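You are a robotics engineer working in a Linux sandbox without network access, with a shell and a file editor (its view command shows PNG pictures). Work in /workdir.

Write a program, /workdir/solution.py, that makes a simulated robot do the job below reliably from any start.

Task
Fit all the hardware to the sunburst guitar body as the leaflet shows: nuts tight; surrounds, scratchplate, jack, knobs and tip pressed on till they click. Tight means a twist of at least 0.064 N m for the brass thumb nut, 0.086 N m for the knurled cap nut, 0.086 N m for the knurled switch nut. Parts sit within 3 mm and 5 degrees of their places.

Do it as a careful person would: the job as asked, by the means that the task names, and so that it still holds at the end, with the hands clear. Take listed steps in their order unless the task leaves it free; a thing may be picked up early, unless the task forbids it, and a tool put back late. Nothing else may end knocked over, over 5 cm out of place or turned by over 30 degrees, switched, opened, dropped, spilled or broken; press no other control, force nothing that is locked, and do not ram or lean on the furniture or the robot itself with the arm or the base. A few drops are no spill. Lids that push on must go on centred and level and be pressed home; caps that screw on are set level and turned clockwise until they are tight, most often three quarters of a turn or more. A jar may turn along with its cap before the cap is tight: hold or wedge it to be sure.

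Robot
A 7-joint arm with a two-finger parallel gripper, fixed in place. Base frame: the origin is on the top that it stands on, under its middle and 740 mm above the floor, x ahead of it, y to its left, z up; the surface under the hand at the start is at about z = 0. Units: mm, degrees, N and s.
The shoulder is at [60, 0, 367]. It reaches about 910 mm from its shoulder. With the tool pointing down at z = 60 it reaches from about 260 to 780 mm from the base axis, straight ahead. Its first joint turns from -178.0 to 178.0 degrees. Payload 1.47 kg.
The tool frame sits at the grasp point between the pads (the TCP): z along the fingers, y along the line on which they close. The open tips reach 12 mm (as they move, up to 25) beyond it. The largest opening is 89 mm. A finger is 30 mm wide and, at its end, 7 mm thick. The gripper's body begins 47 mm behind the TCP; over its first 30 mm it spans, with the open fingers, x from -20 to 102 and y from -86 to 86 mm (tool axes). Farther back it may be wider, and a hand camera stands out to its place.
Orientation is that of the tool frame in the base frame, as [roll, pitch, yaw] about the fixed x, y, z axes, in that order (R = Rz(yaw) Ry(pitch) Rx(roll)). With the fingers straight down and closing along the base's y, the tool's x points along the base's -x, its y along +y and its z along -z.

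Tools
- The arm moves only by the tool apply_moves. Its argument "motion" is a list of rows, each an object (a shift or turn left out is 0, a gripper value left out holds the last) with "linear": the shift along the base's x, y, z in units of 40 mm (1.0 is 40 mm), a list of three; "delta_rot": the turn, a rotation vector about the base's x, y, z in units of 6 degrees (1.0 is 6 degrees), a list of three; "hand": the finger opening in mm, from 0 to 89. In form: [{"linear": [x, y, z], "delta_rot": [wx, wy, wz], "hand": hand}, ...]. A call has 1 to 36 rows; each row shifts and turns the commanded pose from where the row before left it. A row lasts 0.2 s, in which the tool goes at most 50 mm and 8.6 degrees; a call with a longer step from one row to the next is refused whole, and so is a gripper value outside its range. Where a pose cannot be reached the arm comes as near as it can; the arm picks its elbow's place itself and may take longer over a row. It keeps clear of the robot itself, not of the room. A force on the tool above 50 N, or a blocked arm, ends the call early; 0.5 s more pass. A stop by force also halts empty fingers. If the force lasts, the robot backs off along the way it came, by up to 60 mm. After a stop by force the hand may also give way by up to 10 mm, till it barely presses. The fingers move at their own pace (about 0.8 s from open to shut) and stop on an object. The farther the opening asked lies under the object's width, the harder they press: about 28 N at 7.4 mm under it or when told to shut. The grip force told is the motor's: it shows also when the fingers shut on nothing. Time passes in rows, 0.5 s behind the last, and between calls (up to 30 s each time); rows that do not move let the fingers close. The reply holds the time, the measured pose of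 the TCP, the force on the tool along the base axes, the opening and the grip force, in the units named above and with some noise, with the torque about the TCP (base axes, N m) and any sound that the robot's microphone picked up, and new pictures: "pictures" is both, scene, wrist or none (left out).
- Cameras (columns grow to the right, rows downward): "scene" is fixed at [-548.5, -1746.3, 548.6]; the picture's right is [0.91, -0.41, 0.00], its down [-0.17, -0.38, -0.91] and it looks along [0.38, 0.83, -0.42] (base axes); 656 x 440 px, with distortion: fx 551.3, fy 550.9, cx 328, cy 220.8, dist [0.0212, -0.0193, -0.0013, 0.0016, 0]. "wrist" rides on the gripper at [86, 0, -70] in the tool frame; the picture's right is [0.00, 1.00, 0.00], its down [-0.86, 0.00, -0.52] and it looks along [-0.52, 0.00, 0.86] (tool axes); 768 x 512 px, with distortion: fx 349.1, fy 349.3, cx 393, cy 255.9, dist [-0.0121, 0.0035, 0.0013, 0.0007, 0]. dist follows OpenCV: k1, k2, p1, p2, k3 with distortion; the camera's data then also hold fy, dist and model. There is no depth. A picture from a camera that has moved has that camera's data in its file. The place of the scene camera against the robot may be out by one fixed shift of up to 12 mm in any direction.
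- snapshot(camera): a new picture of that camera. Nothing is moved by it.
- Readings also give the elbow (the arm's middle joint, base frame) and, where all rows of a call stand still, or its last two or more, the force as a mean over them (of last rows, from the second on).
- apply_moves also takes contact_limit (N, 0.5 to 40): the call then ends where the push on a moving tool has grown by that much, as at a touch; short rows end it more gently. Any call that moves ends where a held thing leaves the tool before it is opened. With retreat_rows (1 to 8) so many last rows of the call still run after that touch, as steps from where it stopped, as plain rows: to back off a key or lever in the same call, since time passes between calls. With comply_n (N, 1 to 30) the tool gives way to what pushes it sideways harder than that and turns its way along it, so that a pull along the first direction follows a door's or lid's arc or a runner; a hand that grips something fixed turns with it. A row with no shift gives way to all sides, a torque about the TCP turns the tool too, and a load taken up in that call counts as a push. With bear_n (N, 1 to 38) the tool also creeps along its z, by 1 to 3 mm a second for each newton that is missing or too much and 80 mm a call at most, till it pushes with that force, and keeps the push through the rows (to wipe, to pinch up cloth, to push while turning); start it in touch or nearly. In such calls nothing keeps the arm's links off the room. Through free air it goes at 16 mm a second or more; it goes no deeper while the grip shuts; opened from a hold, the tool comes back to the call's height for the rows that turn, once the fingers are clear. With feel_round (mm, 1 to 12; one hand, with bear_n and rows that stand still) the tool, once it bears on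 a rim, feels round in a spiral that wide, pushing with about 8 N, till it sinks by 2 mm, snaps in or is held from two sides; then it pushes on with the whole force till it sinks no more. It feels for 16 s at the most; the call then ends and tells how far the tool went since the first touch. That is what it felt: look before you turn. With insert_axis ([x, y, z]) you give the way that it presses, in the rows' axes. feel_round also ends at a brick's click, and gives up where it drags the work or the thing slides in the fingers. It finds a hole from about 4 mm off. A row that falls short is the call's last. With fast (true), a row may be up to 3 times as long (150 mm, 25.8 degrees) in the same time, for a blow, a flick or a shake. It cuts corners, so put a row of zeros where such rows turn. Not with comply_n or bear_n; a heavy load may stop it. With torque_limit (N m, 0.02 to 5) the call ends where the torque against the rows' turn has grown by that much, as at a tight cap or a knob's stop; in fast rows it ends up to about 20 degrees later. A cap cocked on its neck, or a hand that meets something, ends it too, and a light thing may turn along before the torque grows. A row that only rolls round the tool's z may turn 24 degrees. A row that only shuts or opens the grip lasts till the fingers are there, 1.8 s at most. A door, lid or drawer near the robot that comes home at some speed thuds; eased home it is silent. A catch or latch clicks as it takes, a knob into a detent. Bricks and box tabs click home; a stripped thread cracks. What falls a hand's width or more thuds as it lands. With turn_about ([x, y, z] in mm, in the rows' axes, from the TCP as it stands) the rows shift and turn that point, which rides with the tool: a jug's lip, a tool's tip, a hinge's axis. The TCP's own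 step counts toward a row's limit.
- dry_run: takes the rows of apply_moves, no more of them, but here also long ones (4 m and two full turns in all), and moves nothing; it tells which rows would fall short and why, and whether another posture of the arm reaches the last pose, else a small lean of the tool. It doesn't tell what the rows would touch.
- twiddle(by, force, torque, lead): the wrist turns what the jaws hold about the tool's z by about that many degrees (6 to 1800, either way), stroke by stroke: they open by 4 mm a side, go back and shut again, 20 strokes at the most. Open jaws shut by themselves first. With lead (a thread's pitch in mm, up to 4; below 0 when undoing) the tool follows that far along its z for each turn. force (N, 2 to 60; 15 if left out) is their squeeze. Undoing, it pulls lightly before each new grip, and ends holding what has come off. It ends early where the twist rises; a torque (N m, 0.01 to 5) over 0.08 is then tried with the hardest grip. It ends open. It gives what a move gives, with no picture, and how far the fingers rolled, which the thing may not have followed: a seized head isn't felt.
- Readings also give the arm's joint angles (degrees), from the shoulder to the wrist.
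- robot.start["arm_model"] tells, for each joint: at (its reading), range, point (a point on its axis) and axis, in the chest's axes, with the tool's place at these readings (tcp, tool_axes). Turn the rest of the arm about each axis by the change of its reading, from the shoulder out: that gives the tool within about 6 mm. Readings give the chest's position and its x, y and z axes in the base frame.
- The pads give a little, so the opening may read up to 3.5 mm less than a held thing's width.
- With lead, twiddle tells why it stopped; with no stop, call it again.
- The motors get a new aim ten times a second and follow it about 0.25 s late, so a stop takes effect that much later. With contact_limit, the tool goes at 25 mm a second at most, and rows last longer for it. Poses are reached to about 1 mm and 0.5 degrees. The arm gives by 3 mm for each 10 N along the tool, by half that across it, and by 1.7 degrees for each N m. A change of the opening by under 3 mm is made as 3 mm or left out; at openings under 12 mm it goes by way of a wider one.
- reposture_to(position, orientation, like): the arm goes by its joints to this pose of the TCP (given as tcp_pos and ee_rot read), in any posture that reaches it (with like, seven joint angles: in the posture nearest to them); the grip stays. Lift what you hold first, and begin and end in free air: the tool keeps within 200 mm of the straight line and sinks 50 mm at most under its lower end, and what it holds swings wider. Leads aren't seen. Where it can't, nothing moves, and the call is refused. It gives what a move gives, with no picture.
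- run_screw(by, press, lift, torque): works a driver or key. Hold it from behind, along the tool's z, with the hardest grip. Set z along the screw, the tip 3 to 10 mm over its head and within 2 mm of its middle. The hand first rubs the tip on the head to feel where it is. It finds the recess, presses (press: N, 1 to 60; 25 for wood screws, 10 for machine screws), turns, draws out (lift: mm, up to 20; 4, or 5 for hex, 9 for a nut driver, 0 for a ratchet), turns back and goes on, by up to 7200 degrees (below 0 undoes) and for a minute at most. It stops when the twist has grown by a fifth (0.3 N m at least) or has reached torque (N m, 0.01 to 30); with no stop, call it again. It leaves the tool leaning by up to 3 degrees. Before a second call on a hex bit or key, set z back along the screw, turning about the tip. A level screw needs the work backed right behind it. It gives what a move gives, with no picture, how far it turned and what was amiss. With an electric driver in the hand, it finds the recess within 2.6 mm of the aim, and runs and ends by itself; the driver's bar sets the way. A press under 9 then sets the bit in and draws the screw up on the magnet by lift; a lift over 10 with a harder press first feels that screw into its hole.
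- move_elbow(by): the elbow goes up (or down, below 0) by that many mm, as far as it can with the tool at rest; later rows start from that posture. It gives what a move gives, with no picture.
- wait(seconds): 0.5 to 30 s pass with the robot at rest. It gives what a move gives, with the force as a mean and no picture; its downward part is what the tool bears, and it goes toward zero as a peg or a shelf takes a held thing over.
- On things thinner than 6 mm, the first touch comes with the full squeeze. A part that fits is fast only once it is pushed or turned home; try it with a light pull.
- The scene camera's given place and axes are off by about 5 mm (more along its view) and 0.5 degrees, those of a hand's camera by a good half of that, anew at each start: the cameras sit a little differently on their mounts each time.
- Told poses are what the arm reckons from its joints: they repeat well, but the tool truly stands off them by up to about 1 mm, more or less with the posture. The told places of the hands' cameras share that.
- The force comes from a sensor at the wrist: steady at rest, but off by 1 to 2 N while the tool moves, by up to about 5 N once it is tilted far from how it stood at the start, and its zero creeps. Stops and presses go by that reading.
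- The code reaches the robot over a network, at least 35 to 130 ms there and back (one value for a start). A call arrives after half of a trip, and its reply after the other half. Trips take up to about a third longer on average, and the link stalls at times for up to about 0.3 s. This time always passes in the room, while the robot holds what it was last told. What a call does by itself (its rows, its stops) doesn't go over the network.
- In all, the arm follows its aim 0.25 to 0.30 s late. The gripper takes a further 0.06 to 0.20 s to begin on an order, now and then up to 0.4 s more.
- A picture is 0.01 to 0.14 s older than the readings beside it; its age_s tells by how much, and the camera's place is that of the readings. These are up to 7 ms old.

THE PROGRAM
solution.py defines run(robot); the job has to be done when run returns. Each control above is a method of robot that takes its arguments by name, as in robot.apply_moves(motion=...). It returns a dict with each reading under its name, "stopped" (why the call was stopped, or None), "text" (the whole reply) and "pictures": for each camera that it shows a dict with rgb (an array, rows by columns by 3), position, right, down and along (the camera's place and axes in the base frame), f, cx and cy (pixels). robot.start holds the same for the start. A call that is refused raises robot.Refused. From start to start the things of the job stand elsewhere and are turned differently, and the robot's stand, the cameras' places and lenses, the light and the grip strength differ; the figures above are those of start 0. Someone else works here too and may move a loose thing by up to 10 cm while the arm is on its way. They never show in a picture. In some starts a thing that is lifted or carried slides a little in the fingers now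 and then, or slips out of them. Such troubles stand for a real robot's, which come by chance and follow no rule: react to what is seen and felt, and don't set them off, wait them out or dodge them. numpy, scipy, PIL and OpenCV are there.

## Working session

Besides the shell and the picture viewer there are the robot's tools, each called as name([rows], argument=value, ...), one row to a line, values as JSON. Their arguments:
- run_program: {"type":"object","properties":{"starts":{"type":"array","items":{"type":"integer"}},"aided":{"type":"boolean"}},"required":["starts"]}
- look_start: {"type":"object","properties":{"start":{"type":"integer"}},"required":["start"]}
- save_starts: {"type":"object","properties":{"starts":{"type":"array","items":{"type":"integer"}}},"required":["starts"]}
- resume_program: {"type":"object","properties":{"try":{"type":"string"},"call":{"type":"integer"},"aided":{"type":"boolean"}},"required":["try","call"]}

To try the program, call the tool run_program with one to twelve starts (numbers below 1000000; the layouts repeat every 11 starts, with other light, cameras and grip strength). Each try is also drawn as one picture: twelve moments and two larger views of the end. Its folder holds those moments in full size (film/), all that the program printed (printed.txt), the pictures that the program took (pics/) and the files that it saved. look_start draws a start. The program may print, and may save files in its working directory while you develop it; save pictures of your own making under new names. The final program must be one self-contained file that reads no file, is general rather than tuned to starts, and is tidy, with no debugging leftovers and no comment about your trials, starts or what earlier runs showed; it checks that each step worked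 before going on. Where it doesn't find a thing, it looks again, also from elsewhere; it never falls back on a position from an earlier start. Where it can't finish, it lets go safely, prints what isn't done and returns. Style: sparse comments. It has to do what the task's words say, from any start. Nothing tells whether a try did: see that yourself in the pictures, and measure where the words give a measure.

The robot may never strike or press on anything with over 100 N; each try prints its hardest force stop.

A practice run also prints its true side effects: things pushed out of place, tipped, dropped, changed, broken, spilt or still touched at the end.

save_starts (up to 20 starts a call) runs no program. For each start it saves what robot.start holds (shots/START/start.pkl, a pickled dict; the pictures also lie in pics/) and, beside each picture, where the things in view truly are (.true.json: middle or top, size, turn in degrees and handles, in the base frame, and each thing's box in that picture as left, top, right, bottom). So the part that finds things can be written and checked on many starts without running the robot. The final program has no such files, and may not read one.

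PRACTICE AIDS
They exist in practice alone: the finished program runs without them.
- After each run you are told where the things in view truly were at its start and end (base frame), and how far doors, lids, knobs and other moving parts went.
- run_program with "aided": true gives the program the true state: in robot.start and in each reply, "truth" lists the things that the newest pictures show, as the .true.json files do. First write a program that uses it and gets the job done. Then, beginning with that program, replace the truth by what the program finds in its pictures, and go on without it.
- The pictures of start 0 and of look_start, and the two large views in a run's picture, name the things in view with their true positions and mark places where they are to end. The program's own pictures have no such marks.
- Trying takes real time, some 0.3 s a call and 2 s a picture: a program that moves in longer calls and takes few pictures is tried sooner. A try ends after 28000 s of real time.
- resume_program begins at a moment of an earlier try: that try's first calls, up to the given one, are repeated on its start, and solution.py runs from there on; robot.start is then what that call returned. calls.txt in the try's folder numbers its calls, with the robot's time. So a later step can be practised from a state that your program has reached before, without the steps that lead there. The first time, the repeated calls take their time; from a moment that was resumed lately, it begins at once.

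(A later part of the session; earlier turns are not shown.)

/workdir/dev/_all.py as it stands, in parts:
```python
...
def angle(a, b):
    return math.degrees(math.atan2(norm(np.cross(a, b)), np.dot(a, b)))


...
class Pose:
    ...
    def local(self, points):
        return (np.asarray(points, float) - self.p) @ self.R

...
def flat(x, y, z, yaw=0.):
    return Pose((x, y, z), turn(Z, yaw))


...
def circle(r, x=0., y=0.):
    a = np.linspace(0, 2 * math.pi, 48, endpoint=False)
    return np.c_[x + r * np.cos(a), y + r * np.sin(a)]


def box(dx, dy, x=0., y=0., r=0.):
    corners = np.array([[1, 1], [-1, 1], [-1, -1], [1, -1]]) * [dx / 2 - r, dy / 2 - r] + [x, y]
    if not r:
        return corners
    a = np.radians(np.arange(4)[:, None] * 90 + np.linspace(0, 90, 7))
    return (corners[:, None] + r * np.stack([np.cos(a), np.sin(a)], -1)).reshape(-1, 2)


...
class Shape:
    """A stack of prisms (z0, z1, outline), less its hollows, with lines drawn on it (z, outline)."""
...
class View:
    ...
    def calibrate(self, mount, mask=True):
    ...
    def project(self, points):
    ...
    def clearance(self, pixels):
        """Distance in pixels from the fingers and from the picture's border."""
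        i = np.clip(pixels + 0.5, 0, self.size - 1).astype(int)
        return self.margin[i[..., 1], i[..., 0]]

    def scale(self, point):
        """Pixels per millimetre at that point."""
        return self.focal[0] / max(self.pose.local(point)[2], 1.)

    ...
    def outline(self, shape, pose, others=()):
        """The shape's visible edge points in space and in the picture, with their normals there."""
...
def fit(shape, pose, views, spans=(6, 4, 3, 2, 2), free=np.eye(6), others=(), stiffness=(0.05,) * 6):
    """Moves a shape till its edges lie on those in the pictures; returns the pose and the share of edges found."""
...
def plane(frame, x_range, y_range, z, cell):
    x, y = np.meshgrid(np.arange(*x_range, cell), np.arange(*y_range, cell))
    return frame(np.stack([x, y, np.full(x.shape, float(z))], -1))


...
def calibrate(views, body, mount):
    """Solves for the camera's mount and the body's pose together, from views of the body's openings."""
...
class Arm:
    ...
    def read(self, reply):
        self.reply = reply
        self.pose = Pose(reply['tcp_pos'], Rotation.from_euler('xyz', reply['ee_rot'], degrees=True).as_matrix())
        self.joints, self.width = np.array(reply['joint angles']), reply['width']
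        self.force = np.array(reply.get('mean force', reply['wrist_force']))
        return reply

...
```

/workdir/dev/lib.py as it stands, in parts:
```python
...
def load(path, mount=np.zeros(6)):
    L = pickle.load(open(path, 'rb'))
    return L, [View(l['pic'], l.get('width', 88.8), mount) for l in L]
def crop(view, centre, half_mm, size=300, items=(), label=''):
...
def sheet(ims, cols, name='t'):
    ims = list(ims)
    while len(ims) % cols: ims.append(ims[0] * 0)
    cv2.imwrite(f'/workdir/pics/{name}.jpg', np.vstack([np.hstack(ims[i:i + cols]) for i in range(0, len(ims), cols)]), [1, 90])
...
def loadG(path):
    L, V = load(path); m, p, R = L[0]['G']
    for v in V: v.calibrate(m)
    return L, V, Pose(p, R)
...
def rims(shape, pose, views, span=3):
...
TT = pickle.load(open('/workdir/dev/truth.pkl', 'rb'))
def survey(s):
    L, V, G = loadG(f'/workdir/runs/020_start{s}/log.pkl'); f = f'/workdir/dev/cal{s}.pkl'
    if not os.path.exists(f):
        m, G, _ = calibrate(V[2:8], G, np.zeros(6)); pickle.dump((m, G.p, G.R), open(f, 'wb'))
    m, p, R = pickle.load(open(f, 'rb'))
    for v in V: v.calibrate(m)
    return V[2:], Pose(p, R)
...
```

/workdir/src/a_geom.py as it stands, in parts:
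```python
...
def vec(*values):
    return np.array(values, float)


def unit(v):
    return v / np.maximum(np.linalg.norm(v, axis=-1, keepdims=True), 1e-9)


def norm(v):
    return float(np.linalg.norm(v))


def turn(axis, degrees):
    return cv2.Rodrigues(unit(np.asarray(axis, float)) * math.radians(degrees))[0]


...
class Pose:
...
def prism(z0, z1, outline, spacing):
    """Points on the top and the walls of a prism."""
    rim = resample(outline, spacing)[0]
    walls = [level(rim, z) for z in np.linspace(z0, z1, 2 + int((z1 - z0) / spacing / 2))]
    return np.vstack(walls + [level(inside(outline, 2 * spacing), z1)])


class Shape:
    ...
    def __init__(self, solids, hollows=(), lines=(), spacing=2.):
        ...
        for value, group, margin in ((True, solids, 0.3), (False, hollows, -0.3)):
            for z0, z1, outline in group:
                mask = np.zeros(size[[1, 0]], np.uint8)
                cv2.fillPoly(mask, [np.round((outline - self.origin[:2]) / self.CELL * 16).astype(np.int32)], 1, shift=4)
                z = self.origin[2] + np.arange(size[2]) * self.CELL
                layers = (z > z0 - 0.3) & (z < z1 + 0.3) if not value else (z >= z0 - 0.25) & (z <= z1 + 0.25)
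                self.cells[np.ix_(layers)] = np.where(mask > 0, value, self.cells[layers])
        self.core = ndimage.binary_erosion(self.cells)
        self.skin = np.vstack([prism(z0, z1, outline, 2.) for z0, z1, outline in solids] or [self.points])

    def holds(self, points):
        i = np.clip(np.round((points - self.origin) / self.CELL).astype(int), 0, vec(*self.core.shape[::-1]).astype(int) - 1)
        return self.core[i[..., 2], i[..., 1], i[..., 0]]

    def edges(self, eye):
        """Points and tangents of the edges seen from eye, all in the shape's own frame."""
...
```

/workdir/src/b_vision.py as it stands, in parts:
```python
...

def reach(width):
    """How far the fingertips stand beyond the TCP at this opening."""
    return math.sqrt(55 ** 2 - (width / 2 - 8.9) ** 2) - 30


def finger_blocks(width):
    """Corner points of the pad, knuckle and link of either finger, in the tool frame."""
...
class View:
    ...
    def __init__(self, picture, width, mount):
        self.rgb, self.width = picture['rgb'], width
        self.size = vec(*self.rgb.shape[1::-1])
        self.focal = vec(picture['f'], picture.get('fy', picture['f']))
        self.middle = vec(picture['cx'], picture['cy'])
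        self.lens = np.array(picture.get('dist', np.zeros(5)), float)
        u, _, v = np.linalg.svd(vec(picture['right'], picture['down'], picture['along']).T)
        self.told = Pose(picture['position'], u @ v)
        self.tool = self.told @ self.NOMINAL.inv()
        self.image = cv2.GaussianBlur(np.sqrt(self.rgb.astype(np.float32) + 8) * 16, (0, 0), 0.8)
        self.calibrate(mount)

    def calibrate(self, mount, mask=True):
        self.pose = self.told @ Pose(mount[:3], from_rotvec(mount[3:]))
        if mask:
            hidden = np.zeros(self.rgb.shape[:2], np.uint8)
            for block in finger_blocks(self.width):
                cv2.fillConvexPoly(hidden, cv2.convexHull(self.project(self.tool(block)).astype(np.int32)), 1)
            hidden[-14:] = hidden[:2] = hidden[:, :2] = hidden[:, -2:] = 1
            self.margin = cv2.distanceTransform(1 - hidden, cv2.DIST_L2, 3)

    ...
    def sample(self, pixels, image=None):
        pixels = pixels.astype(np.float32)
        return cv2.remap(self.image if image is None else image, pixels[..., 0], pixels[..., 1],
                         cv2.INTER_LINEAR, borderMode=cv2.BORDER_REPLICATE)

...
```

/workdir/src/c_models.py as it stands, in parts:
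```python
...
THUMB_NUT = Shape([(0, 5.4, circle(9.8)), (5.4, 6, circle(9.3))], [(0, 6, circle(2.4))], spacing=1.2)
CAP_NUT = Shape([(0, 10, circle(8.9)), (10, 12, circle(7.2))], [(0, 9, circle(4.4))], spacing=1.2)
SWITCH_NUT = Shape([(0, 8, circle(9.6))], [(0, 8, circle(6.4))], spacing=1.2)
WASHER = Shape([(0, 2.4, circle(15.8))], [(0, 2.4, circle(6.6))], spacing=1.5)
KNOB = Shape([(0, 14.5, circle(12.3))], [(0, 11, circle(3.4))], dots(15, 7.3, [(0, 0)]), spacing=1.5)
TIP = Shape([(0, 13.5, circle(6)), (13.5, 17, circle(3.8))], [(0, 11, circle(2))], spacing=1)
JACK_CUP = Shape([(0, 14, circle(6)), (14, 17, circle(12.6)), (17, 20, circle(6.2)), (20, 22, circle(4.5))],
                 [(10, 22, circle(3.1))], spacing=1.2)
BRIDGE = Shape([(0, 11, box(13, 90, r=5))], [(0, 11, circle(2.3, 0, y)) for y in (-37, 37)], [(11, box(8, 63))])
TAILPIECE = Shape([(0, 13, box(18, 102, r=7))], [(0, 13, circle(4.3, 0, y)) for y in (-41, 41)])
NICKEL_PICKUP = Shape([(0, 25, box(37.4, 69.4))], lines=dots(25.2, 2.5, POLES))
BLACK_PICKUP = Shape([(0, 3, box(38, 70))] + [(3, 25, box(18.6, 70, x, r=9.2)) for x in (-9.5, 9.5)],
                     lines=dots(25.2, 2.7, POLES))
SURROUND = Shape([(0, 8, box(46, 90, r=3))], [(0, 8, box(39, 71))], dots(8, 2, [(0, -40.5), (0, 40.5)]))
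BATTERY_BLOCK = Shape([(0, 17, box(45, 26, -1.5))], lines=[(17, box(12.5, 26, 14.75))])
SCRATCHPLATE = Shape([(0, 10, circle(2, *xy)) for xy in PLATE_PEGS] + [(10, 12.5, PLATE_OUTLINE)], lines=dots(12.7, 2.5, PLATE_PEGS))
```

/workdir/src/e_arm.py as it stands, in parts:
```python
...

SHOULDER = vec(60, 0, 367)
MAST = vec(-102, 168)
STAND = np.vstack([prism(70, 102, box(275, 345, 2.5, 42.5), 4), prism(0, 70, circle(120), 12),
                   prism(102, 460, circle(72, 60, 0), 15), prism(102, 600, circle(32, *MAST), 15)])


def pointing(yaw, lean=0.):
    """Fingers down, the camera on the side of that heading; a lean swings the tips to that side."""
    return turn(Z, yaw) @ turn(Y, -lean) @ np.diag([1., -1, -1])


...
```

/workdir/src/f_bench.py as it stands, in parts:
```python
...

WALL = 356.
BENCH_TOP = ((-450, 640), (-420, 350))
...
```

View /workdir/pics/t.jpg

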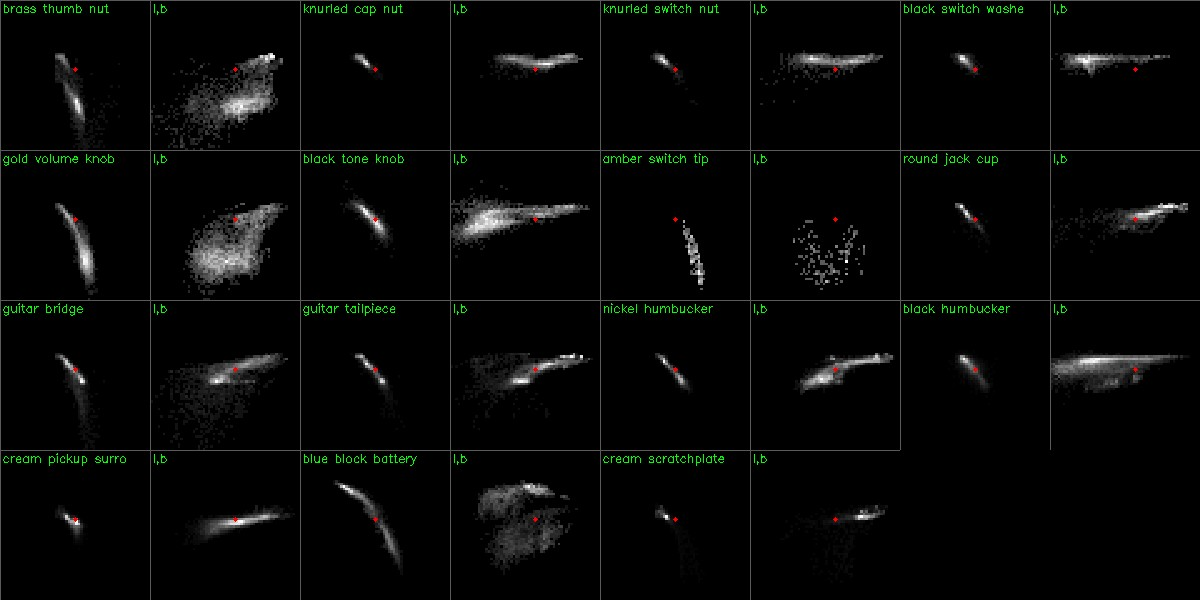

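```bash
cd /workdir; cat > /tmp/a.py <<'E'
exec(open('/workdir/dev/lib.py').read())
L,V,G=loadG('runs/011_start2/log.pkl')
L2,V2=load('runs/007_start2/log.pkl'); m,p,R=pickle.load(open('dev/g2.pkl','rb'))
for v in V2: v.calibrate(m)
V=V+V2
fr=flat(*G.p[:2],0,G.yaw)
ims=[]
D=[[10,20,12],[18,12,18],[13,12,13],[12,10,10]]
for j,vv in enumerate((32,-21,-73,-125)):
  for i,u in enumerate((317,369,421)):
    c=fr([u,vv,17])
    vs=[v for v in V if v.clearance(v.project(c))>25]
    vs.sort(key=lambda v:-v.scale(c)*math.sin(math.radians(angle(v.pose.p-c,Z))))
    v=vs[0]; sh=Shape([(10,17,circle(D[j][i]/2))],spacing=2)
    im=crop(v,c,18,230,[(sh,fr@flat(u,vv,0))],f'{u},{vv} {angle(v.pose.p-c,Z):.0f}')
    k=115/(18*v.scale(c))
    for z in (17,20,23,26):
        q=(v.project(fr([u,vv,z]))-v.project(c))*k+115; cv2.circle(im,tuple(q.astype(int)),1,(0,0,255),-1)
    ims.append(im)
sheet(ims,6)
E
python3 /tmp/a.py
```

```text
(no output)
```

View /workdir/pics/t.jpg

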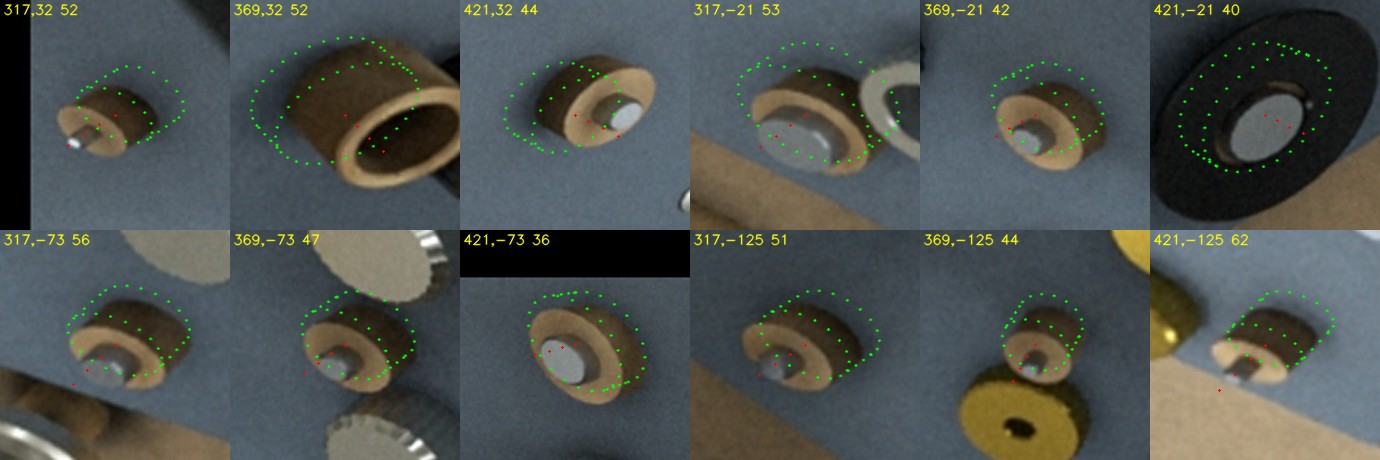

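```bash
cd /workdir; cat > /tmp/a.py <<'E'
exec(open('/workdir/dev/lib.py').read())
L,V,G=loadG('runs/011_start2/log.pkl')
fr=flat(*G.p[:2],0,G.yaw)
D=[[10,20,12],[18,12,18],[13,12,13],[12,10,10]]
PIN=[[3,0,5.5],[11,5.5,11],[7,5.5,7],[5.5,3.4,3.4]]
out=[]
for j,vv in enumerate((32,-21,-73,-125)):
  for i,u in enumerate((317,369,421)):
    c=fr([u,vv,17])
    vs=sorted([v for v in V if v.clearance(v.project(c))>25],key=lambda v:-v.scale(c))[:8]
    sh=Shape([(10,17,circle(D[j][i]/2)),(17,21.5,circle(PIN[j][i]/2))],spacing=1) if PIN[j][i] else Shape([(10,24,circle(10))],[(10,24,circle(7))],spacing=1)
    p,sc=max([fit(sh,fr@flat(u+a,vv+b,0),vs,spans=(8,6,4,3,2,2),free=np.eye(6)[:3]) for a,b in ((0,0),(1,-2),(0,-3),(2,0))],key=lambda x:x[1])
    print(u,vv,fr.local(p.p),round(sc,2)); 
    if (i,j) in ((1,0),(0,1),(1,2),(1,3)): rims(sh,p,vs)
    out.append(crop(vs[0],p([0,0,17]),16,170,[(sh,p)]))
sheet(out,6)
sh=Shape([(0,10,box(154,205))]); vs=[v for v in V if v.clearance(v.project(fr([369,-50,10])))>25]
p,sc=fit(sh,fr@flat(369,-49.5,0),vs,spans=(8,6,4,3,2,2),free=np.eye(6)[[0,1,2,5]]); print(fr.local(p.p),p.yaw-fr.yaw,sc); rims(sh,p,vs)
E
python3 /tmp/a.py
```

```text
317 32 [316.78  28.86   1.8 ] 0.32
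369 32 [368.65  28.4    1.2 ] 0.34
   s z=10 size=[20. 20.] c=[-0. -0.] n=251 worth=0.25 dr=-0.16 dz=0.09
   s z=24 size=[20. 20.] c=[-0. -0.] n=504 worth=0.45 dr=-0.51 dz=0.08
   h z=10 size=[14. 14.] c=[-0. -0.] n=108 worth=0.26 dr=0.08 dz=-0.05
   h z=24 size=[14. 14.] c=[-0. -0.] n=352 worth=0.46 dr=-0.10 dz=0.18
421 32 [420.59  28.73   1.52] 0.35
317 -21 [315.91 -23.68   0.55] 0.28
   s z=10 size=[18. 18.] c=[-0. -0.] n=209 worth=0.26 dr=-0.41 dz=-0.03
   s z=17 size=[18. 18.] c=[-0. -0.] n=420 worth=0.29 dr=-0.37 dz=0.26
   s z=17 size=[11. 11.] c=[-0. -0.] n=143 worth=0.29 dr=0.08 dz=0.58
   s z=21.5 size=[11. 11.] c=[-0. -0.] n=280 worth=0.30 dr=-0.06 dz=-0.27
369 -21 [368.6  -23.11   2.02] 0.43
421 -21 [420.5  -23.72  -0.02] 0.27
317 -73 [316.73 -75.01   1.87] 0.46
369 -73 [368.3  -75.09   1.75] 0.49
   s z=10 size=[12. 12.] c=[-0.  0.] n=162 worth=0.47 dr=0.06 dz=0.27
   s z=17 size=[12. 12.] c=[-0.  0.] n=289 worth=0.53 dr=0.03 dz=-0.17
   s z=17 size=[5.5 5.5] c=[-0. -0.] n=80 worth=0.46 dr=-0.21 dz=0.16
   s z=21.5 size=[5.5 5.5] c=[-0. -0.] n=136 worth=0.26 dr=-0.34 dz=-0.40
421 -73 [419.97 -75.12   1.03] 0.45
317 -125 [ 316.69 -127.19    1.81] 0.45
369 -125 [ 368.36 -127.12    1.59] 0.5
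   s z=10 size=[10. 10.] c=[-0. -0.] n=134 worth=0.49 dr=-0.04 dz=0.14
   s z=17 size=[10. 10.] c=[-0. -0.] n=233 worth=0.54 dr=0.05 dz=0.02
   s z=17 size=[3.4 3.4] c=[-0.  0.] n=58 worth=0.38 dr=-0.08 dz=0.25
   s z=21.5 size=[3.4 3.4] c=[-0.  0.] n=88 worth=0.33 dr=-0.16 dz=-0.45
421 -125 [ 420.27 -126.93    1.59] 0.43
[367.88 -49.72  -0.4 ] 0.14240311568902086 0.3525248581913533
   s z=0 size=[154. 205.] c=[0. 0.] n=2653 worth=0.31 dr=-0.43 dz=0.36
   s z=10 size=[154. 205.] c=[0. 0.] n=9967 worth=0.36 dr=-0.32 dz=0.23
```

View /workdir/pics/t.jpg

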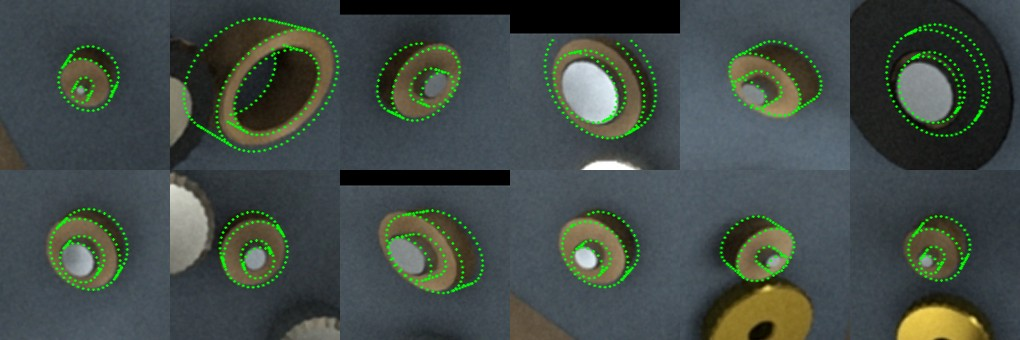

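```bash
cd /workdir; cat >> src/c_models.py <<'E'

PEGS = zip(itertools.product((-52, 0, 52), (78, 26, -26, -78)), (5, 8.6, 6.5, 6, 0, 6, 6, 5, 6, 8.6, 6.5, 5),
           (1.4, 5.5, 3.5, 2.6, 0, 2.6, 2.6, 1.6, 2.6, 5.5, 3.5, 1.6))
TRAY = Shape([(0, 10, box(153, 204.5)), (10, 24, circle(9.5, 0, 78))]
             + [solid for xy, collar, pin in PEGS if pin for solid in ((10, 17, circle(collar, *xy)), (17, 21, circle(pin, *xy)))],
             [(10, 24, circle(7, 0, 78))])


class Kind:
    """A sort of part. It looks the same after a turn by period (0: round); tints bound the shares of the colour cues."""

    def __init__(self, name, shape, count, period=0, tilts=(0,), **tints):
        self.name, self.shape, self.count, self.period, self.tilts, self.tints = name, shape, count, period, tilts, tints


PALE = dict(warm=(0, 0.2), dark=(0, 0.3), blue=(0, 0.2))
BLACK = dict(warm=(0, 0.15), dark=(0.35, 1))
GOLD = dict(warm=(0.35, 1), red=(0, 0.3))
KINDS = {kind.name: kind for kind in (
    Kind('thumb nut', THUMB_NUT, 2, 0, (0, 22), **GOLD),
    Kind('tailpiece', TAILPIECE, 1, 180, **PALE),
    Kind('bridge', BRIDGE, 1, 180, dark=(0, 0.4), blue=(0, 0.2)),
    Kind('cap nut', CAP_NUT, 2, 0, (0, 22, 90, 180), **PALE),
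    Kind('black pickup', BLACK_PICKUP, 1, 180, **BLACK),
    Kind('nickel pickup', NICKEL_PICKUP, 1, 180, **PALE),
    Kind('surround', SURROUND, 2, 180, **PALE),
    Kind('jack', JACK_CUP, 1, 0, (0, 22, 70), **PALE),
    Kind('battery', BATTERY_BLOCK, 1, 360, blue=(0.2, 1)),
    Kind('scratchplate', SCRATCHPLATE, 1, 360, **PALE),
    Kind('washer', WASHER, 1, 0, (0, 22), **BLACK),
    Kind('switch nut', SWITCH_NUT, 1, 0, (0, 22), **PALE),
    Kind('gold knob', KNOB, 2, 0, (0, 22, 90, 180), **GOLD),
    Kind('black knob', KNOB, 2, 0, (0, 22, 90, 180), **BLACK),
    Kind('tip', TIP, 1, 0, (0, 90, 180), warm=(0.4, 1), red=(0.4, 1)))}
E
cat > src/e_search.py <<'E'


# ---------------------------------------------------------------- finding the loose parts

class Part:
    def __init__(self, kind, pose, score=0.):
        self.kind, self.shape, self.pose, self.score = kind, kind.shape, pose, score

    @property
    def centre(self):
        return self.pose(self.shape.centre)

    @property
    def skin(self):
        return self.pose(self.shape.skin)


def nearest_views(views, point, count=4):
    seeing = [view for view in views if view.clearance(view.project(point)) > 8 * view.scale(point)]
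    return sorted(seeing, key=lambda view: norm(view.pose.p - point))[:count]


def cues(points, views, white):
    """For each cue, the share of the points' looks that show it. White is the bench's own colour."""
    found = [np.zeros((0, 4))]
    for view, chosen in zip(views, points):
        pixels = view.project(chosen)
        pixels = pixels[view.clearance(pixels) > 2]
        if len(pixels):
            colour = view.sample(pixels[None], view.rgb)[0] + 5.
            red, green, blue = np.log(colour / white).T
            found.append(np.c_[blue - green < -0.33, blue - green > 0.45, red - green > 0.19, colour[:, 1] < 0.45 * view.grey])
    found = np.vstack(found)
    return dict(zip(('warm', 'blue', 'red', 'dark'), found.sum(0) / max(len(found), 1)))


def off_colour(part, views, white):
    shape, points = part.shape, []
    for view in views:
        way = unit(part.pose.local(view.pose.p) - shape.flesh)
        facing = shape.holds(shape.flesh - 2 * way) | shape.holds(shape.flesh - way)
        facing &= ~shape.holds(shape.flesh[:, None] + way[:, None] * shape.MARCH[:, None]).any(1)
        points.append(part.pose(shape.flesh[facing]))
    shares = cues(points, views, white)
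    return sum(max(low - shares[cue], shares[cue] - high, 0) for cue, (low, high) in part.kind.tints.items())


def overlap(a, b):
    """The larger share of either thing that lies within the other."""
    if norm(a.centre - b.centre) > a.shape.radius + b.shape.radius:
        return 0.
    return max(p.shape.holds(p.pose.local(q.pose(q.shape.bulk))).mean() for p, q in ((a, b), (b, a)))


class Relief:
    """The pictures' edges laid over each other on level planes, where a true edge lines up at its own height."""
    CELL, RISE, LAYERS, SUPPORTS, BORDER = 1.5, 2.5, 21, 9, 42

    def __init__(self, views, frame, x_range, y_range):
        pad = vec(-1, 1) * self.BORDER * self.CELL
        self.grid = plane(frame, x_range + pad, y_range + pad, 0, self.CELL)
        self.frame = frame
        field = np.zeros((self.LAYERS,) + self.grid.shape[:2], np.complex64)
        total = np.full(field.shape, 1e-3, np.float32)
        for view in views:
            offset = self.grid[::8, ::8] - view.pose.p
            nearness = (200 / np.linalg.norm(offset, axis=2)) ** 4 * (view.clearance(view.project(self.grid[::8, ::8])) > 0)
            rows, columns = np.nonzero(nearness > 0.04)
            if len(rows) < 4:
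                continue
            window = np.s_[rows.min() * 8:rows.max() * 8 + 8, columns.min() * 8:columns.max() * 8 + 8]
            grid = self.grid[window]
            weight = (200 / np.maximum(np.linalg.norm(grid - view.pose.p, axis=2), 170)) ** 4
            low, high = (view.project(grid + Z * z).astype(np.float32) for z in (0, self.RISE * self.LAYERS))
            depth = view.pose.local(grid)[..., 2:].astype(np.float32)
            top = view.pose.local(grid + Z * self.RISE * self.LAYERS)[..., 2:].astype(np.float32)
            for k in range(self.LAYERS):
                share = k / self.LAYERS
                pixels = low + (high - low) * (share * top / (share * top + (1 - share) * depth))
                sheet = view.sample(pixels)
                dx, dy = (cv2.Sobel(sheet, -1, i, 1 - i, scale=1 / 8) for i in (1, 0))
                xx, yy, xy = (cv2.transform(a * b, np.ones((1, 3), np.float32)) for a, b in ((dx, dx), (dy, dy), (dx, dy)))
                clear = weight * (view.sample(pixels, view.margin) > 4)
                field[k][window] += (yy - xx - 2j * xy) * (clear / (xx + yy + 9 ** 2))
                total[k][window] += clear
        field /= total
        self.answers = [(np.clip((field * np.exp(-2j * math.pi * o / 8)).real, 0, 1) * 255).astype(np.uint8) for o in range(8)]

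    def respond(self, shape, R):
        """How well the shape, so turned, matches at each place and support; also where its origin then lies."""
        eyes = [R.T @ turn(Z, side) @ vec(130, 0, 300) for side in (45, 135, 225, 315)]
        points, tangents = (np.vstack(arrays) @ R.T for arrays in zip(*[shape.edges(eye) for eye in eyes]))
        origin = -(R @ shape.centre * [1, 1, 0] + Z * (shape.points @ R.T)[:, 2].min())
        chosen = np.random.default_rng(0).permutation(np.nonzero(np.abs(tangents[:, 2]) < 0.6)[0])[:50 + int(shape.radius)]
        cells = np.round((points[chosen] + origin) / [self.CELL, self.CELL, self.RISE]).astype(int) + [self.BORDER, self.BORDER, 0]
        ways = np.round(np.arctan2(tangents[chosen, 1], tangents[chosen, 0]) * 8 / math.pi).astype(int) % 8
        rows, columns = np.array(self.grid.shape[:2]) - 2 * self.BORDER
        total = np.zeros((self.SUPPORTS, rows, columns), np.uint16)
        for (i, j, k), way in zip(cells, ways):
            total += self.answers[way][k:k + self.SUPPORTS, j:j + rows, i:i + columns]
        return total, len(ways) * 255, origin

    def propose(self, shape, turns, count):
        """The best places of the shape, in any of these turns."""
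        found = []
        for R in turns:
            total, full, origin = self.respond(shape, R)
            best = total.max(0)
            rows, columns = np.nonzero((best == cv2.dilate(best, np.ones((9, 9)))) & (best > 0.15 * full))
            for n in np.argsort(-best[rows, columns].astype(int))[:count]:
                j, i = rows[n], columns[n]
                spot = self.grid[j + self.BORDER, i + self.BORDER] + Z * self.RISE * total[:, j, i].argmax()
                found.append((best[j, i] / full, spot, Pose(spot + self.frame.R @ origin, self.frame.R @ R)))
        kept = []
        for guess in sorted(found, key=lambda guess: -guess[0]):
            if len(kept) < count and all(norm((guess[1] - other[1])[:2]) > 7 for other in kept):
                kept.append(guess)
        return kept


def turns(kind, tilt):
    if kind.period:
        return [turn(Z, yaw) for yaw in range(0, kind.period, 5)]
    return [turn(Z, side) @ turn(Y, tilt) for side in range(0, 360, 360 if tilt % 180 == 0 else 45 if tilt < 45 else 15)]


def refine(part, views, loose, spans=(5, 4, 3, 2, 2), others=()):
    """Fits the part to the pictures; unless it is loose it keeps its tilt."""
    if part.kind.period:
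        spins = np.eye(3) if loose else [Z]
    else:
        spins = part.pose.R.T[:2] if loose else np.zeros((0, 3))
    free = np.vstack([np.eye(6)[:3], np.c_[np.zeros((len(spins), 3)), spins]])
    part.pose, part.score = fit(part.shape, part.pose, views, spans, free, others, (0.05,) * 3 + (0.02,) * 3)
    return part
E
python3 - <<'E'
s=open('/workdir/src/a_geom.py').read()
s=s.replace("""        self.skin = np.vstack([prism(z0, z1, outline, 2.) for z0, z1, outline in solids] or [self.points])
""","""        self.skin = np.vstack([prism(z0, z1, outline, 2.) for z0, z1, outline in solids] or [self.points])
        self.bulk, self.flesh = self.some(self.core), self.some(self.cells & ~self.core)

    def some(self, cells):
        points = np.argwhere(cells)[:, ::-1] * self.CELL + self.origin
        return np.random.default_rng(0).permutation(points)[:300]
""")
open('/workdir/src/a_geom.py','w').write(s)
s=open('/workdir/src/b_vision.py').read()
s=s.replace("""        self.calibrate(mount)

""","""        self.grey = float(np.median(self.rgb[::4, ::4, 1])) + 5
        self.calibrate(mount)

""")
s=s.replace("""            for block in finger_blocks(self.width):
                cv2.fillConvexPoly(hidden, cv2.convexHull(self.project(self.tool(block)).astype(np.int32)), 1)
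""","""            for block in [self.tool(block) for block in finger_blocks(self.width)] + STAND_BLOCKS:
                block = block[self.pose.local(block)[:, 2] > 20]
                if len(block) > 2:
                    cv2.fillConvexPoly(hidden, cv2.convexHull(self.project(block).astype(np.int32)), 1)
""")
s=s.replace('''def reach(width):''','''SHOULDER = vec(60, 0, 367)
MAST = vec(-102, 168)
STAND_BLOCKS = [prism(70, 102, box(275, 345, 2.5, 42.5), 4), prism(0, 70, circle(120), 12),
                prism(102, 460, circle(72, 60, 0), 15), prism(102, 600, circle(32, *MAST), 15)]


def reach(width):''')
open('/workdir/src/b_vision.py','w').write(s)
s=open('/workdir/src/e_arm.py').read()
i=s.index('SHOULDER = vec'); j=s.index('def pointing')
s=s[:i]+s[j:]
open('/workdir/src/e_arm.py','w').write(s)
s=open('/workdir/src/f_bench.py').read()
s=s.replace("WALL = 356.","STAND = np.vstack(STAND_BLOCKS)\nWALL = 356.")
open('/workdir/src/f_bench.py','w').write(s)
E
mv src/e_search.py src/d_search.py
cat >> dev/lib.py <<'E'
TN={'brass thumb nut':'thumb nut','knurled cap nut':'cap nut','knurled switch nut':'switch nut','black switch washer':'washer','gold volume knob':'gold knob','black tone knob':'black knob','amber switch tip':'tip','round jack cup':'jack','guitar bridge':'bridge','guitar tailpiece':'tailpiece','nickel humbucker':'nickel pickup','black humbucker':'black pickup','cream pickup surround':'surround','blue block battery':'battery','cream scratchplate':'scratchplate'}
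def truth_parts(s):
    T=[dict(t,kind=TN[t['name']]) for t in TT[s%11] if t['name'] in TN]
    if s%11==2: T.append(dict(kind='jack',centre=[274.5,-9,11],tilt=0,yaw=0))
    return T
E
cat > /tmp/a.py <<'E'
exec(open('/workdir/dev/lib.py').read())
import sys
for s in map(int,sys.argv[1:]):
    V,G=survey(s); V=V[6:]; fr=flat(*G.p[:2],0,G.yaw)
    white=np.median(np.vstack([v.rgb[::8,::8].reshape(-1,3) for v in V]),0)+5
    t0=time.time(); R=Relief(V,fr,vec(215,540),vec(-320,335)); print('relief',time.time()-t0)
    tray,sc=fit(TRAY,fr@flat(368.4,-49.2,0),[v for v in V if v.clearance(v.project(fr([368,-49,10])))>20],(8,5,3,2),np.eye(6)[[0,1,2,5]]); print('tray',fr.local(tray.p),tray.yaw-fr.yaw,sc)
    T=truth_parts(s)
    for k in KINDS.values():
        if k.name in ('surround','black pickup','nickel pickup'): continue
        for tilt in k.tilts:
            t0=time.time(); P=R.propose(k.shape,turns(k,tilt),25); t1=time.time()
            o=[]
            for n,(sc,spot,pose) in enumerate(P):
                p=Part(k,pose); hit=[t for t in T if t['kind']==k.name and norm((vec(*t['centre'])-p.centre)[:2])<7]
                if hit or n==0:
                    vs=nearest_views(V,p.centre); oc=off_colour(p,vs,white); refine(p,vs,tilt%180!=0)
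                    o.append(f"{'*' if hit else ''}#{n} {sc:.2f} c{oc:.2f} f{p.score:.2f} t{p.pose.tilt:.0f}"+(f"/{hit[0]['tilt']} d{norm(vec(*hit[0]['centre'])-p.centre):.1f}" if hit else ''))
            print(k.name,tilt,f'{t1-t0:.1f}s',' | '.join(o))
E
python3 /tmp/a.py 9
```

```text
relief 1.468820571899414
tray [370.22 -47.52  -0.23] 0.01405111503216716 0.42019359429848596
thumb nut 0 0.0s *#0 0.74 c0.00 f0.63 t0/0 d0.9 | *#3 0.61 c0.00 f0.39 t0/22 d2.5
thumb nut 22 0.1s *#0 0.71 c0.00 f0.64 t3/0 d1.0 | *#2 0.70 c0.00 f0.64 t20/22 d0.9
tailpiece 0 0.5s *#0 0.79 c0.00 f0.62 t0/0 d1.3
bridge 0 0.4s *#0 0.70 c0.00 f0.60 t0/0 d2.7
cap nut 0 0.0s #0 0.74 c0.00 f0.44 t0 | *#3 0.65 c0.00 f0.43 t0/0 d1.0 | *#4 0.64 c0.00 f0.46 t0/0 d0.5
cap nut 22 0.1s #0 0.70 c0.03 f0.50 t9 | *#3 0.64 c0.00 f0.43 t5/0 d1.3 | *#4 0.64 c0.00 f0.46 t5/0 d0.7
cap nut 90 0.2s #0 0.60 c0.00 f0.34 t91
cap nut 180 0.0s #0 0.64 c0.00 f0.31 t180 | *#7 0.51 c0.00 f0.36 t180/0 d2.2 | *#9 0.48 c0.00 f0.31 t180/0 d2.5
jack 0 0.0s #0 0.52 c0.32 f0.31 t0 | *#1 0.52 c0.00 f0.38 t0/0 d1.0
jack 22 0.1s #0 0.55 c0.45 f0.24 t21 | *#4 0.48 c0.00 f0.35 t13/0 d0.7
jack 70 0.2s #0 0.46 c0.06 f0.26 t73
battery 0 0.6s *#0 0.63 c0.00 f0.44 t0/0 d2.1
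scratchplate 0 0.9s *#0 0.79 c0.00 f0.72 t0/0 d0.9 | *#18 0.36 c0.00 f0.18 t0/0 d5.5
washer 0 0.0s *#0 0.69 c0.00 f0.48 t0/0 d0.7
washer 22 0.1s *#0 0.63 c0.00 f0.50 t5/0 d0.6
switch nut 0 0.0s *#0 0.73 c0.00 f0.55 t0/0 d1.0
switch nut 22 0.1s *#0 0.67 c0.00 f0.53 t10/0 d1.3
gold knob 0 0.0s #0 0.58 c0.35 f0.37 t0 | *#3 0.50 c0.00 f0.48 t0/180 d1.3 | *#10 0.39 c0.00 f0.21 t0/90 d6.1
gold knob 22 0.1s #0 0.63 c0.35 f0.55 t20 | *#3 0.49 c0.00 f0.27 t21/180 d4.6 | *#9 0.43 c0.00 f0.23 t20/90 d2.2
gold knob 90 0.2s #0 0.54 c0.35 f0.41 t88 | *#1 0.53 c0.00 f0.53 t90/90 d0.6
gold knob 180 0.0s *#0 0.65 c0.00 f0.60 t180/180 d1.0 | *#12 0.31 c0.00 f0.24 t180/90 d3.9
black knob 0 0.0s *#0 0.58 c0.00 f0.37 t0/20 d1.7 | *#6 0.43 c0.00 f0.47 t0/180 d1.1
black knob 22 0.1s *#0 0.63 c0.00 f0.55 t20/20 d1.5 | *#5 0.46 c0.00 f0.42 t10/180 d2.0
black knob 90 0.2s #0 0.54 c0.35 f0.41 t88 | *#7 0.44 c0.00 f0.30 t82/20 d3.1 | *#12 0.44 c0.00 f0.33 t84/180 d6.2
black knob 180 0.0s #0 0.65 c0.62 f0.60 t180 | *#1 0.61 c0.00 f0.58 t180/180 d1.3 | *#5 0.40 c0.00 f0.35 t180/20 d1.9
tip 0 0.0s #0 0.62 c0.80 f0.30 t0 | *#22 0.36 c0.21 f0.25 t0/90 d5.4
tip 90 0.2s #0 0.54 c0.78 f0.26 t87 | *#14 0.43 c0.00 f0.38 t85/90 d0.4
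tip 180 0.0s #0 0.51 c0.80 f0.26 t180 | *#19 0.32 c0.22 f0.26 t180/90 d7.5
```

```bash
cd /workdir; cat > /tmp/a.py <<'E'
exec(open('/workdir/dev/lib.py').read())
import sys
cv2.setNumThreads(1)
for s in map(int,sys.argv[1:]):
    t0=time.time()
    V,G=survey(s); V=V[6:]; fr=flat(*G.p[:2],0,G.yaw)
    white=np.median(np.vstack([v.rgb[::8,::8].reshape(-1,3) for v in V]),0)+5
    tray,sc=fit(TRAY,fr@flat(368.4,-49.2,0),[v for v in V if v.clearance(v.project(fr([368,-49,10])))>20],(8,5,3,2),np.eye(6)[[0,1,2,5]])
    tr=Part(Kind('tray',TRAY,1),tray); C=[]
    for xr in ((215,540),(-470,-215)):
      R=Relief(V,fr,vec(*xr),vec(-320,335))
      for k in KINDS.values():
        for tilt in k.tilts:
            n=0
            for sc,spot,pose in R.propose(k.shape,turns(k,tilt),40):
                p=Part(k,pose); vs=nearest_views(V,p.centre); oc=off_colour(p,vs,white)
                if oc>0.25 or not vs or n>=k.count+5 or TRAY.holds(tray.local(pose(k.shape.bulk))).mean()>0.35: continue
                n+=1; refine(p,vs,tilt%180!=0); vs=nearest_views(V,p.centre)
                ln=np.mean([v.outline(k.shape,p.pose)[3].sum() for v in vs]+[1e-3])*k.shape.spacing
                C.append(dict(kind=k.name,fam=tilt,prop=sc,p=p.pose.p,R=p.pose.R,fit=p.score,col=off_colour(p,vs,white),len=ln,tray=TRAY.holds(tray.local(p.pose(k.shape.bulk))).mean(),nv=len(vs)))
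    pickle.dump((C,tray.p,tray.R),open(f'/tmp/C{s}.pkl','wb')); print(s,len(C),fr.local(tray.p),time.time()-t0)
E
export OMP_NUM_THREADS=1 OPENBLAS_NUM_THREADS=1; python3 /tmp/a.py 0 1 2 3 4 & python3 /tmp/a.py 5 6 7 8 9 10; wait
cat > /tmp/b.py <<'E'
exec(open('/workdir/dev/lib.py').read())
for s in range(11):
    C,tp,tR=pickle.load(open(f'/tmp/C{s}.pkl','rb')); T=truth_parts(s)
    P=[]
    for c in C:
        p=Part(KINDS[c['kind']],Pose(c['p'],c['R'])); p.c=c
        p.m=(c['fit']-0.2-c['col']-max(c['tray']-0.1,0)-0.02*(c['fam']==22))*c['len']**.3; P.append(p)
    P.sort(key=lambda p:-p.m); A=[]; extra=[]
    for p in P:
        if all(overlap(p,q)<0.25 for q in A):
            if sum(q.kind is p.kind for q in A)<p.kind.count: A.append(p)
            else: extra.append(p)
    o=[]
    for p in A:
        t=min([t for t in T if t['kind']==p.kind.name],key=lambda t:norm(vec(*t['centre'])-p.centre)); d=norm(vec(*t['centre'])-p.centre)
        if d>3.5 or abs(t['tilt']-p.pose.tilt)>7 or p.m<0.7: o.append(f"{p.kind.name} d{d:.1f} t{p.pose.tilt:.0f}/{t['tilt']} f{p.c['fit']:.2f} c{p.c['col']:.2f} m{p.m:.2f} nv{p.c['nv']}")
    print(s,len(A),' | '.join(o),'|| extra',[(p.kind.name,round(float(p.m),2)) for p in extra[:2]])
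E
python3 /tmp/b.py
```

```text
0 320 [370.24 -46.77   0.66] 25.661372184753418
1 322 [369.45 -49.95   1.29] 26.560051441192627
2 320 [368.19 -50.46   0.92] 25.865816831588745
3 327 [370.36 -47.84  -0.35] 28.122363805770874
4 323 [369.48 -47.32   0.91] 28.07970118522644
5 323 [369.82 -48.4    0.25] 25.88390326499939
6 324 [369.73 -48.82   0.76] 26.67777419090271
7 325 [369.6  -48.14   0.06] 26.663599014282227
8 326 [368.81 -49.76   0.15] 28.63854718208313
9 326 [370.22 -47.52  -0.23] 28.405412197113037
10 289 [369.44 -48.23  -0.01] 24.794524908065796
0 20 tip d1.7 t86/90 f0.28 c0.00 m0.28 nv4 || extra [('scratchplate', 0.88), ('scratchplate', 0.83)]
1 20 black knob d1.3 t8/0 f0.48 c0.00 m1.16 nv4 | washer d1.9 t0/14 f0.38 c0.00 m0.86 nv4 | surround d795.1 t0/0 f0.30 c0.00 m0.63 nv2 | tip d3.2 t87/90 f0.35 c0.00 m0.55 nv3 | cap nut d621.1 t89/28 f0.32 c0.00 m0.48 nv4 || extra [('bridge', 0.88), ('scratchplate', 0.72)]
2 20 battery d4.2 t0/0 f0.42 c0.00 m1.11 nv4 | nickel pickup d1.3 t0/0 f0.31 c0.00 m0.69 nv4 | tip d2.0 t86/90 f0.33 c0.00 m0.47 nv4 || extra [('scratchplate', 0.99), ('surround', 0.74)]
3 20 tip d1.5 t90/90 f0.32 c0.00 m0.45 nv4 || extra [('scratchplate', 0.83), ('tailpiece', 0.81)]
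4 20 tip d1.8 t94/90 f0.37 c0.00 m0.62 nv4 || extra [('scratchplate', 1.14), ('scratchplate', 0.93)]
5 20 tip d2.2 t100/90 f0.32 c0.00 m0.44 nv4 | cap nut d1.2 t0/27 f0.27 c0.00 m0.30 nv4 || extra [('washer', 1.24), ('scratchplate', 0.97)]
6 20 black knob d165.8 t101/0 f0.36 c0.00 m0.61 nv2 | tip d1.7 t92/90 f0.35 c0.00 m0.53 nv4 | cap nut d109.5 t0/0 f0.50 c0.07 m0.26 nv4 || extra [('scratchplate', 0.9), ('tailpiece', 0.77)]
7 20 tip d2.3 t102/90 f0.34 c0.00 m0.50 nv4 | nickel pickup d449.8 t0/0 f0.19 c0.00 m-0.03 nv3 || extra [('scratchplate', 0.95), ('scratchplate', 0.92)]
8 20 bridge d4.5 t0/0 f0.62 c0.00 m2.45 nv4 | cap nut d126.2 t93/0 f0.47 c0.00 m1.04 nv3 | tip d4.2 t84/90 f0.28 c0.00 m0.30 nv4 || extra [('scratchplate', 0.81), ('scratchplate', 0.79)]
9 20 surround d8.9 t0/0 f0.46 c0.00 m1.72 nv4 | tip d0.4 t85/90 f0.38 c0.00 m0.65 nv4 || extra [('surround', 1.33), ('scratchplate', 0.9)]
10 20 gold knob d1.7 t95/87 f0.60 c0.00 m1.64 nv4 | thumb nut d0.9 t15/24 f0.45 c0.00 m1.09 nv4 | black pickup d274.9 t0/0 f0.15 c0.00 m-0.30 nv4 || extra [('surround', 0.89), ('scratchplate', 0.88)]
```

```bash
cd /workdir; cat > /tmp/c.py <<'E'
exec(open('/tmp/b.py').read().split('for s in')[0])
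ims=[]
for s,kinds in ((1,('surround','cap nut')),(5,('cap nut',)),(6,('black knob','cap nut')),(7,('nickel pickup',)),(8,('cap nut',)),(9,('surround',)),(10,('black pickup',))):
    V,G=survey(s); V=V[6:]; fr=flat(*G.p[:2],0,G.yaw); C,tp,tR=pickle.load(open(f'/tmp/C{s}.pkl','rb')); T=truth_parts(s)
    P=[]
    for c in C:
        p=Part(KINDS[c['kind']],Pose(c['p'],c['R'])); p.c=c
        p.m=(c['fit']-0.2-c['col']-max(c['tray']-0.1,0)-0.02*(c['fam']==22))*c['len']**.3; P.append(p)
    P.sort(key=lambda p:-p.m); A=[]
    for p in P:
        if all(overlap(p,q)<0.25 for q in A) and sum(q.kind is p.kind for q in A)<p.kind.count: A.append(p)
    for k in kinds:
        for t in T:
            if t['kind']!=k: continue
            c=vec(*t['centre'])
            if any(p.kind.name==k and norm(p.centre-c)<3.5 and abs(p.pose.tilt-t['tilt'])<10 for p in A): continue
            vs=sorted([v for v in V if v.clearance(v.project(c))>0],key=lambda v:norm(v.pose.p-c)) or sorted(V,key=lambda v:norm(v.pose.p-c))
            print(s,k,fr.local(c),t['tilt'],len(vs),[(p.kind.name,p.c['fam'],round(p.c['fit'],2),round(float(p.c['col']),2),round(float(p.c['tray']),2),round(float(p.m),2),round(norm(p.centre-c),1)) for p in P if norm(p.centre-c)<10][:4])
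            ims+=[crop(v,c,KINDS[k].shape.radius*1.8,170,[],f'{s} {k} true') for v in (vs*2)[:2]]
        for p in A:
            if p.kind.name==k and all(norm(p.centre-vec(*t['centre']))>3.5 for t in T if t['kind']==k):
                print('   false',fr.local(p.centre))
                ims+=[crop(v,p.centre,p.shape.radius*1.8,170,[(p.shape,p.pose)],f'{s} {k} FALSE') for v in nearest_views(V,p.centre)[:1]]
sheet(ims,8)
E
python3 /tmp/c.py
```

```text
1 surround [-177.62 -233.38    4.  ] 0 6 []
   false [487.75 259.42  20.9 ]
1 cap nut [367.23 -39.52  19.  ] 28 8 []
   false [-217.18 -249.33    5.  ]
5 cap nut [362.82 -88.21  19.  ] 27 6 [('cap nut', 0, 0.27, 0.0, 0.0, 0.3, 1.2), ('black knob', 0, 0.15, 0.19, 0.01, -1.04, 1.6)]
6 black knob [ 226.53 -106.21   14.  ] 74 5 [('black knob', 22, 0.32, 0.0, 0.0, 0.42, 2.2), ('black knob', 180, 0.26, 0.0, 0.0, 0.25, 5.7), ('black knob', 0, 0.25, 0.0, 0.0, 0.21, 5.2), ('washer', 22, 0.25, 0.0, 0.0, 0.14, 5.1)]
   false [518.67 267.48  19.76]
6 cap nut [362.33 -89.54  19.  ] 26 6 []
   false [369.82  29.48  17.38]
7 nickel pickup [-153.36 -277.52   13.  ] 0 5 []
   false [ 264.63 -111.55   21.72]
8 cap nut [407.49 -75.18  19.  ] 28 6 []
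   false [242.16  -3.32  14.14]
9 surround [-283.24 -108.11    4.  ] 0 6 [('surround', 0, 0.46, 0.0, 0.0, 1.72, 8.9), ('surround', 0, 0.4, 0.0, 0.0, 1.33, 4.4), ('scratchplate', 0, 0.26, 0.0, 0.0, 0.32, 9.1)]
   false [-274.36 -107.71    4.72]
10 black pickup [-130.47 -255.74   13.  ] 0 2 []
   false [-213.29    6.22   22.11]
```

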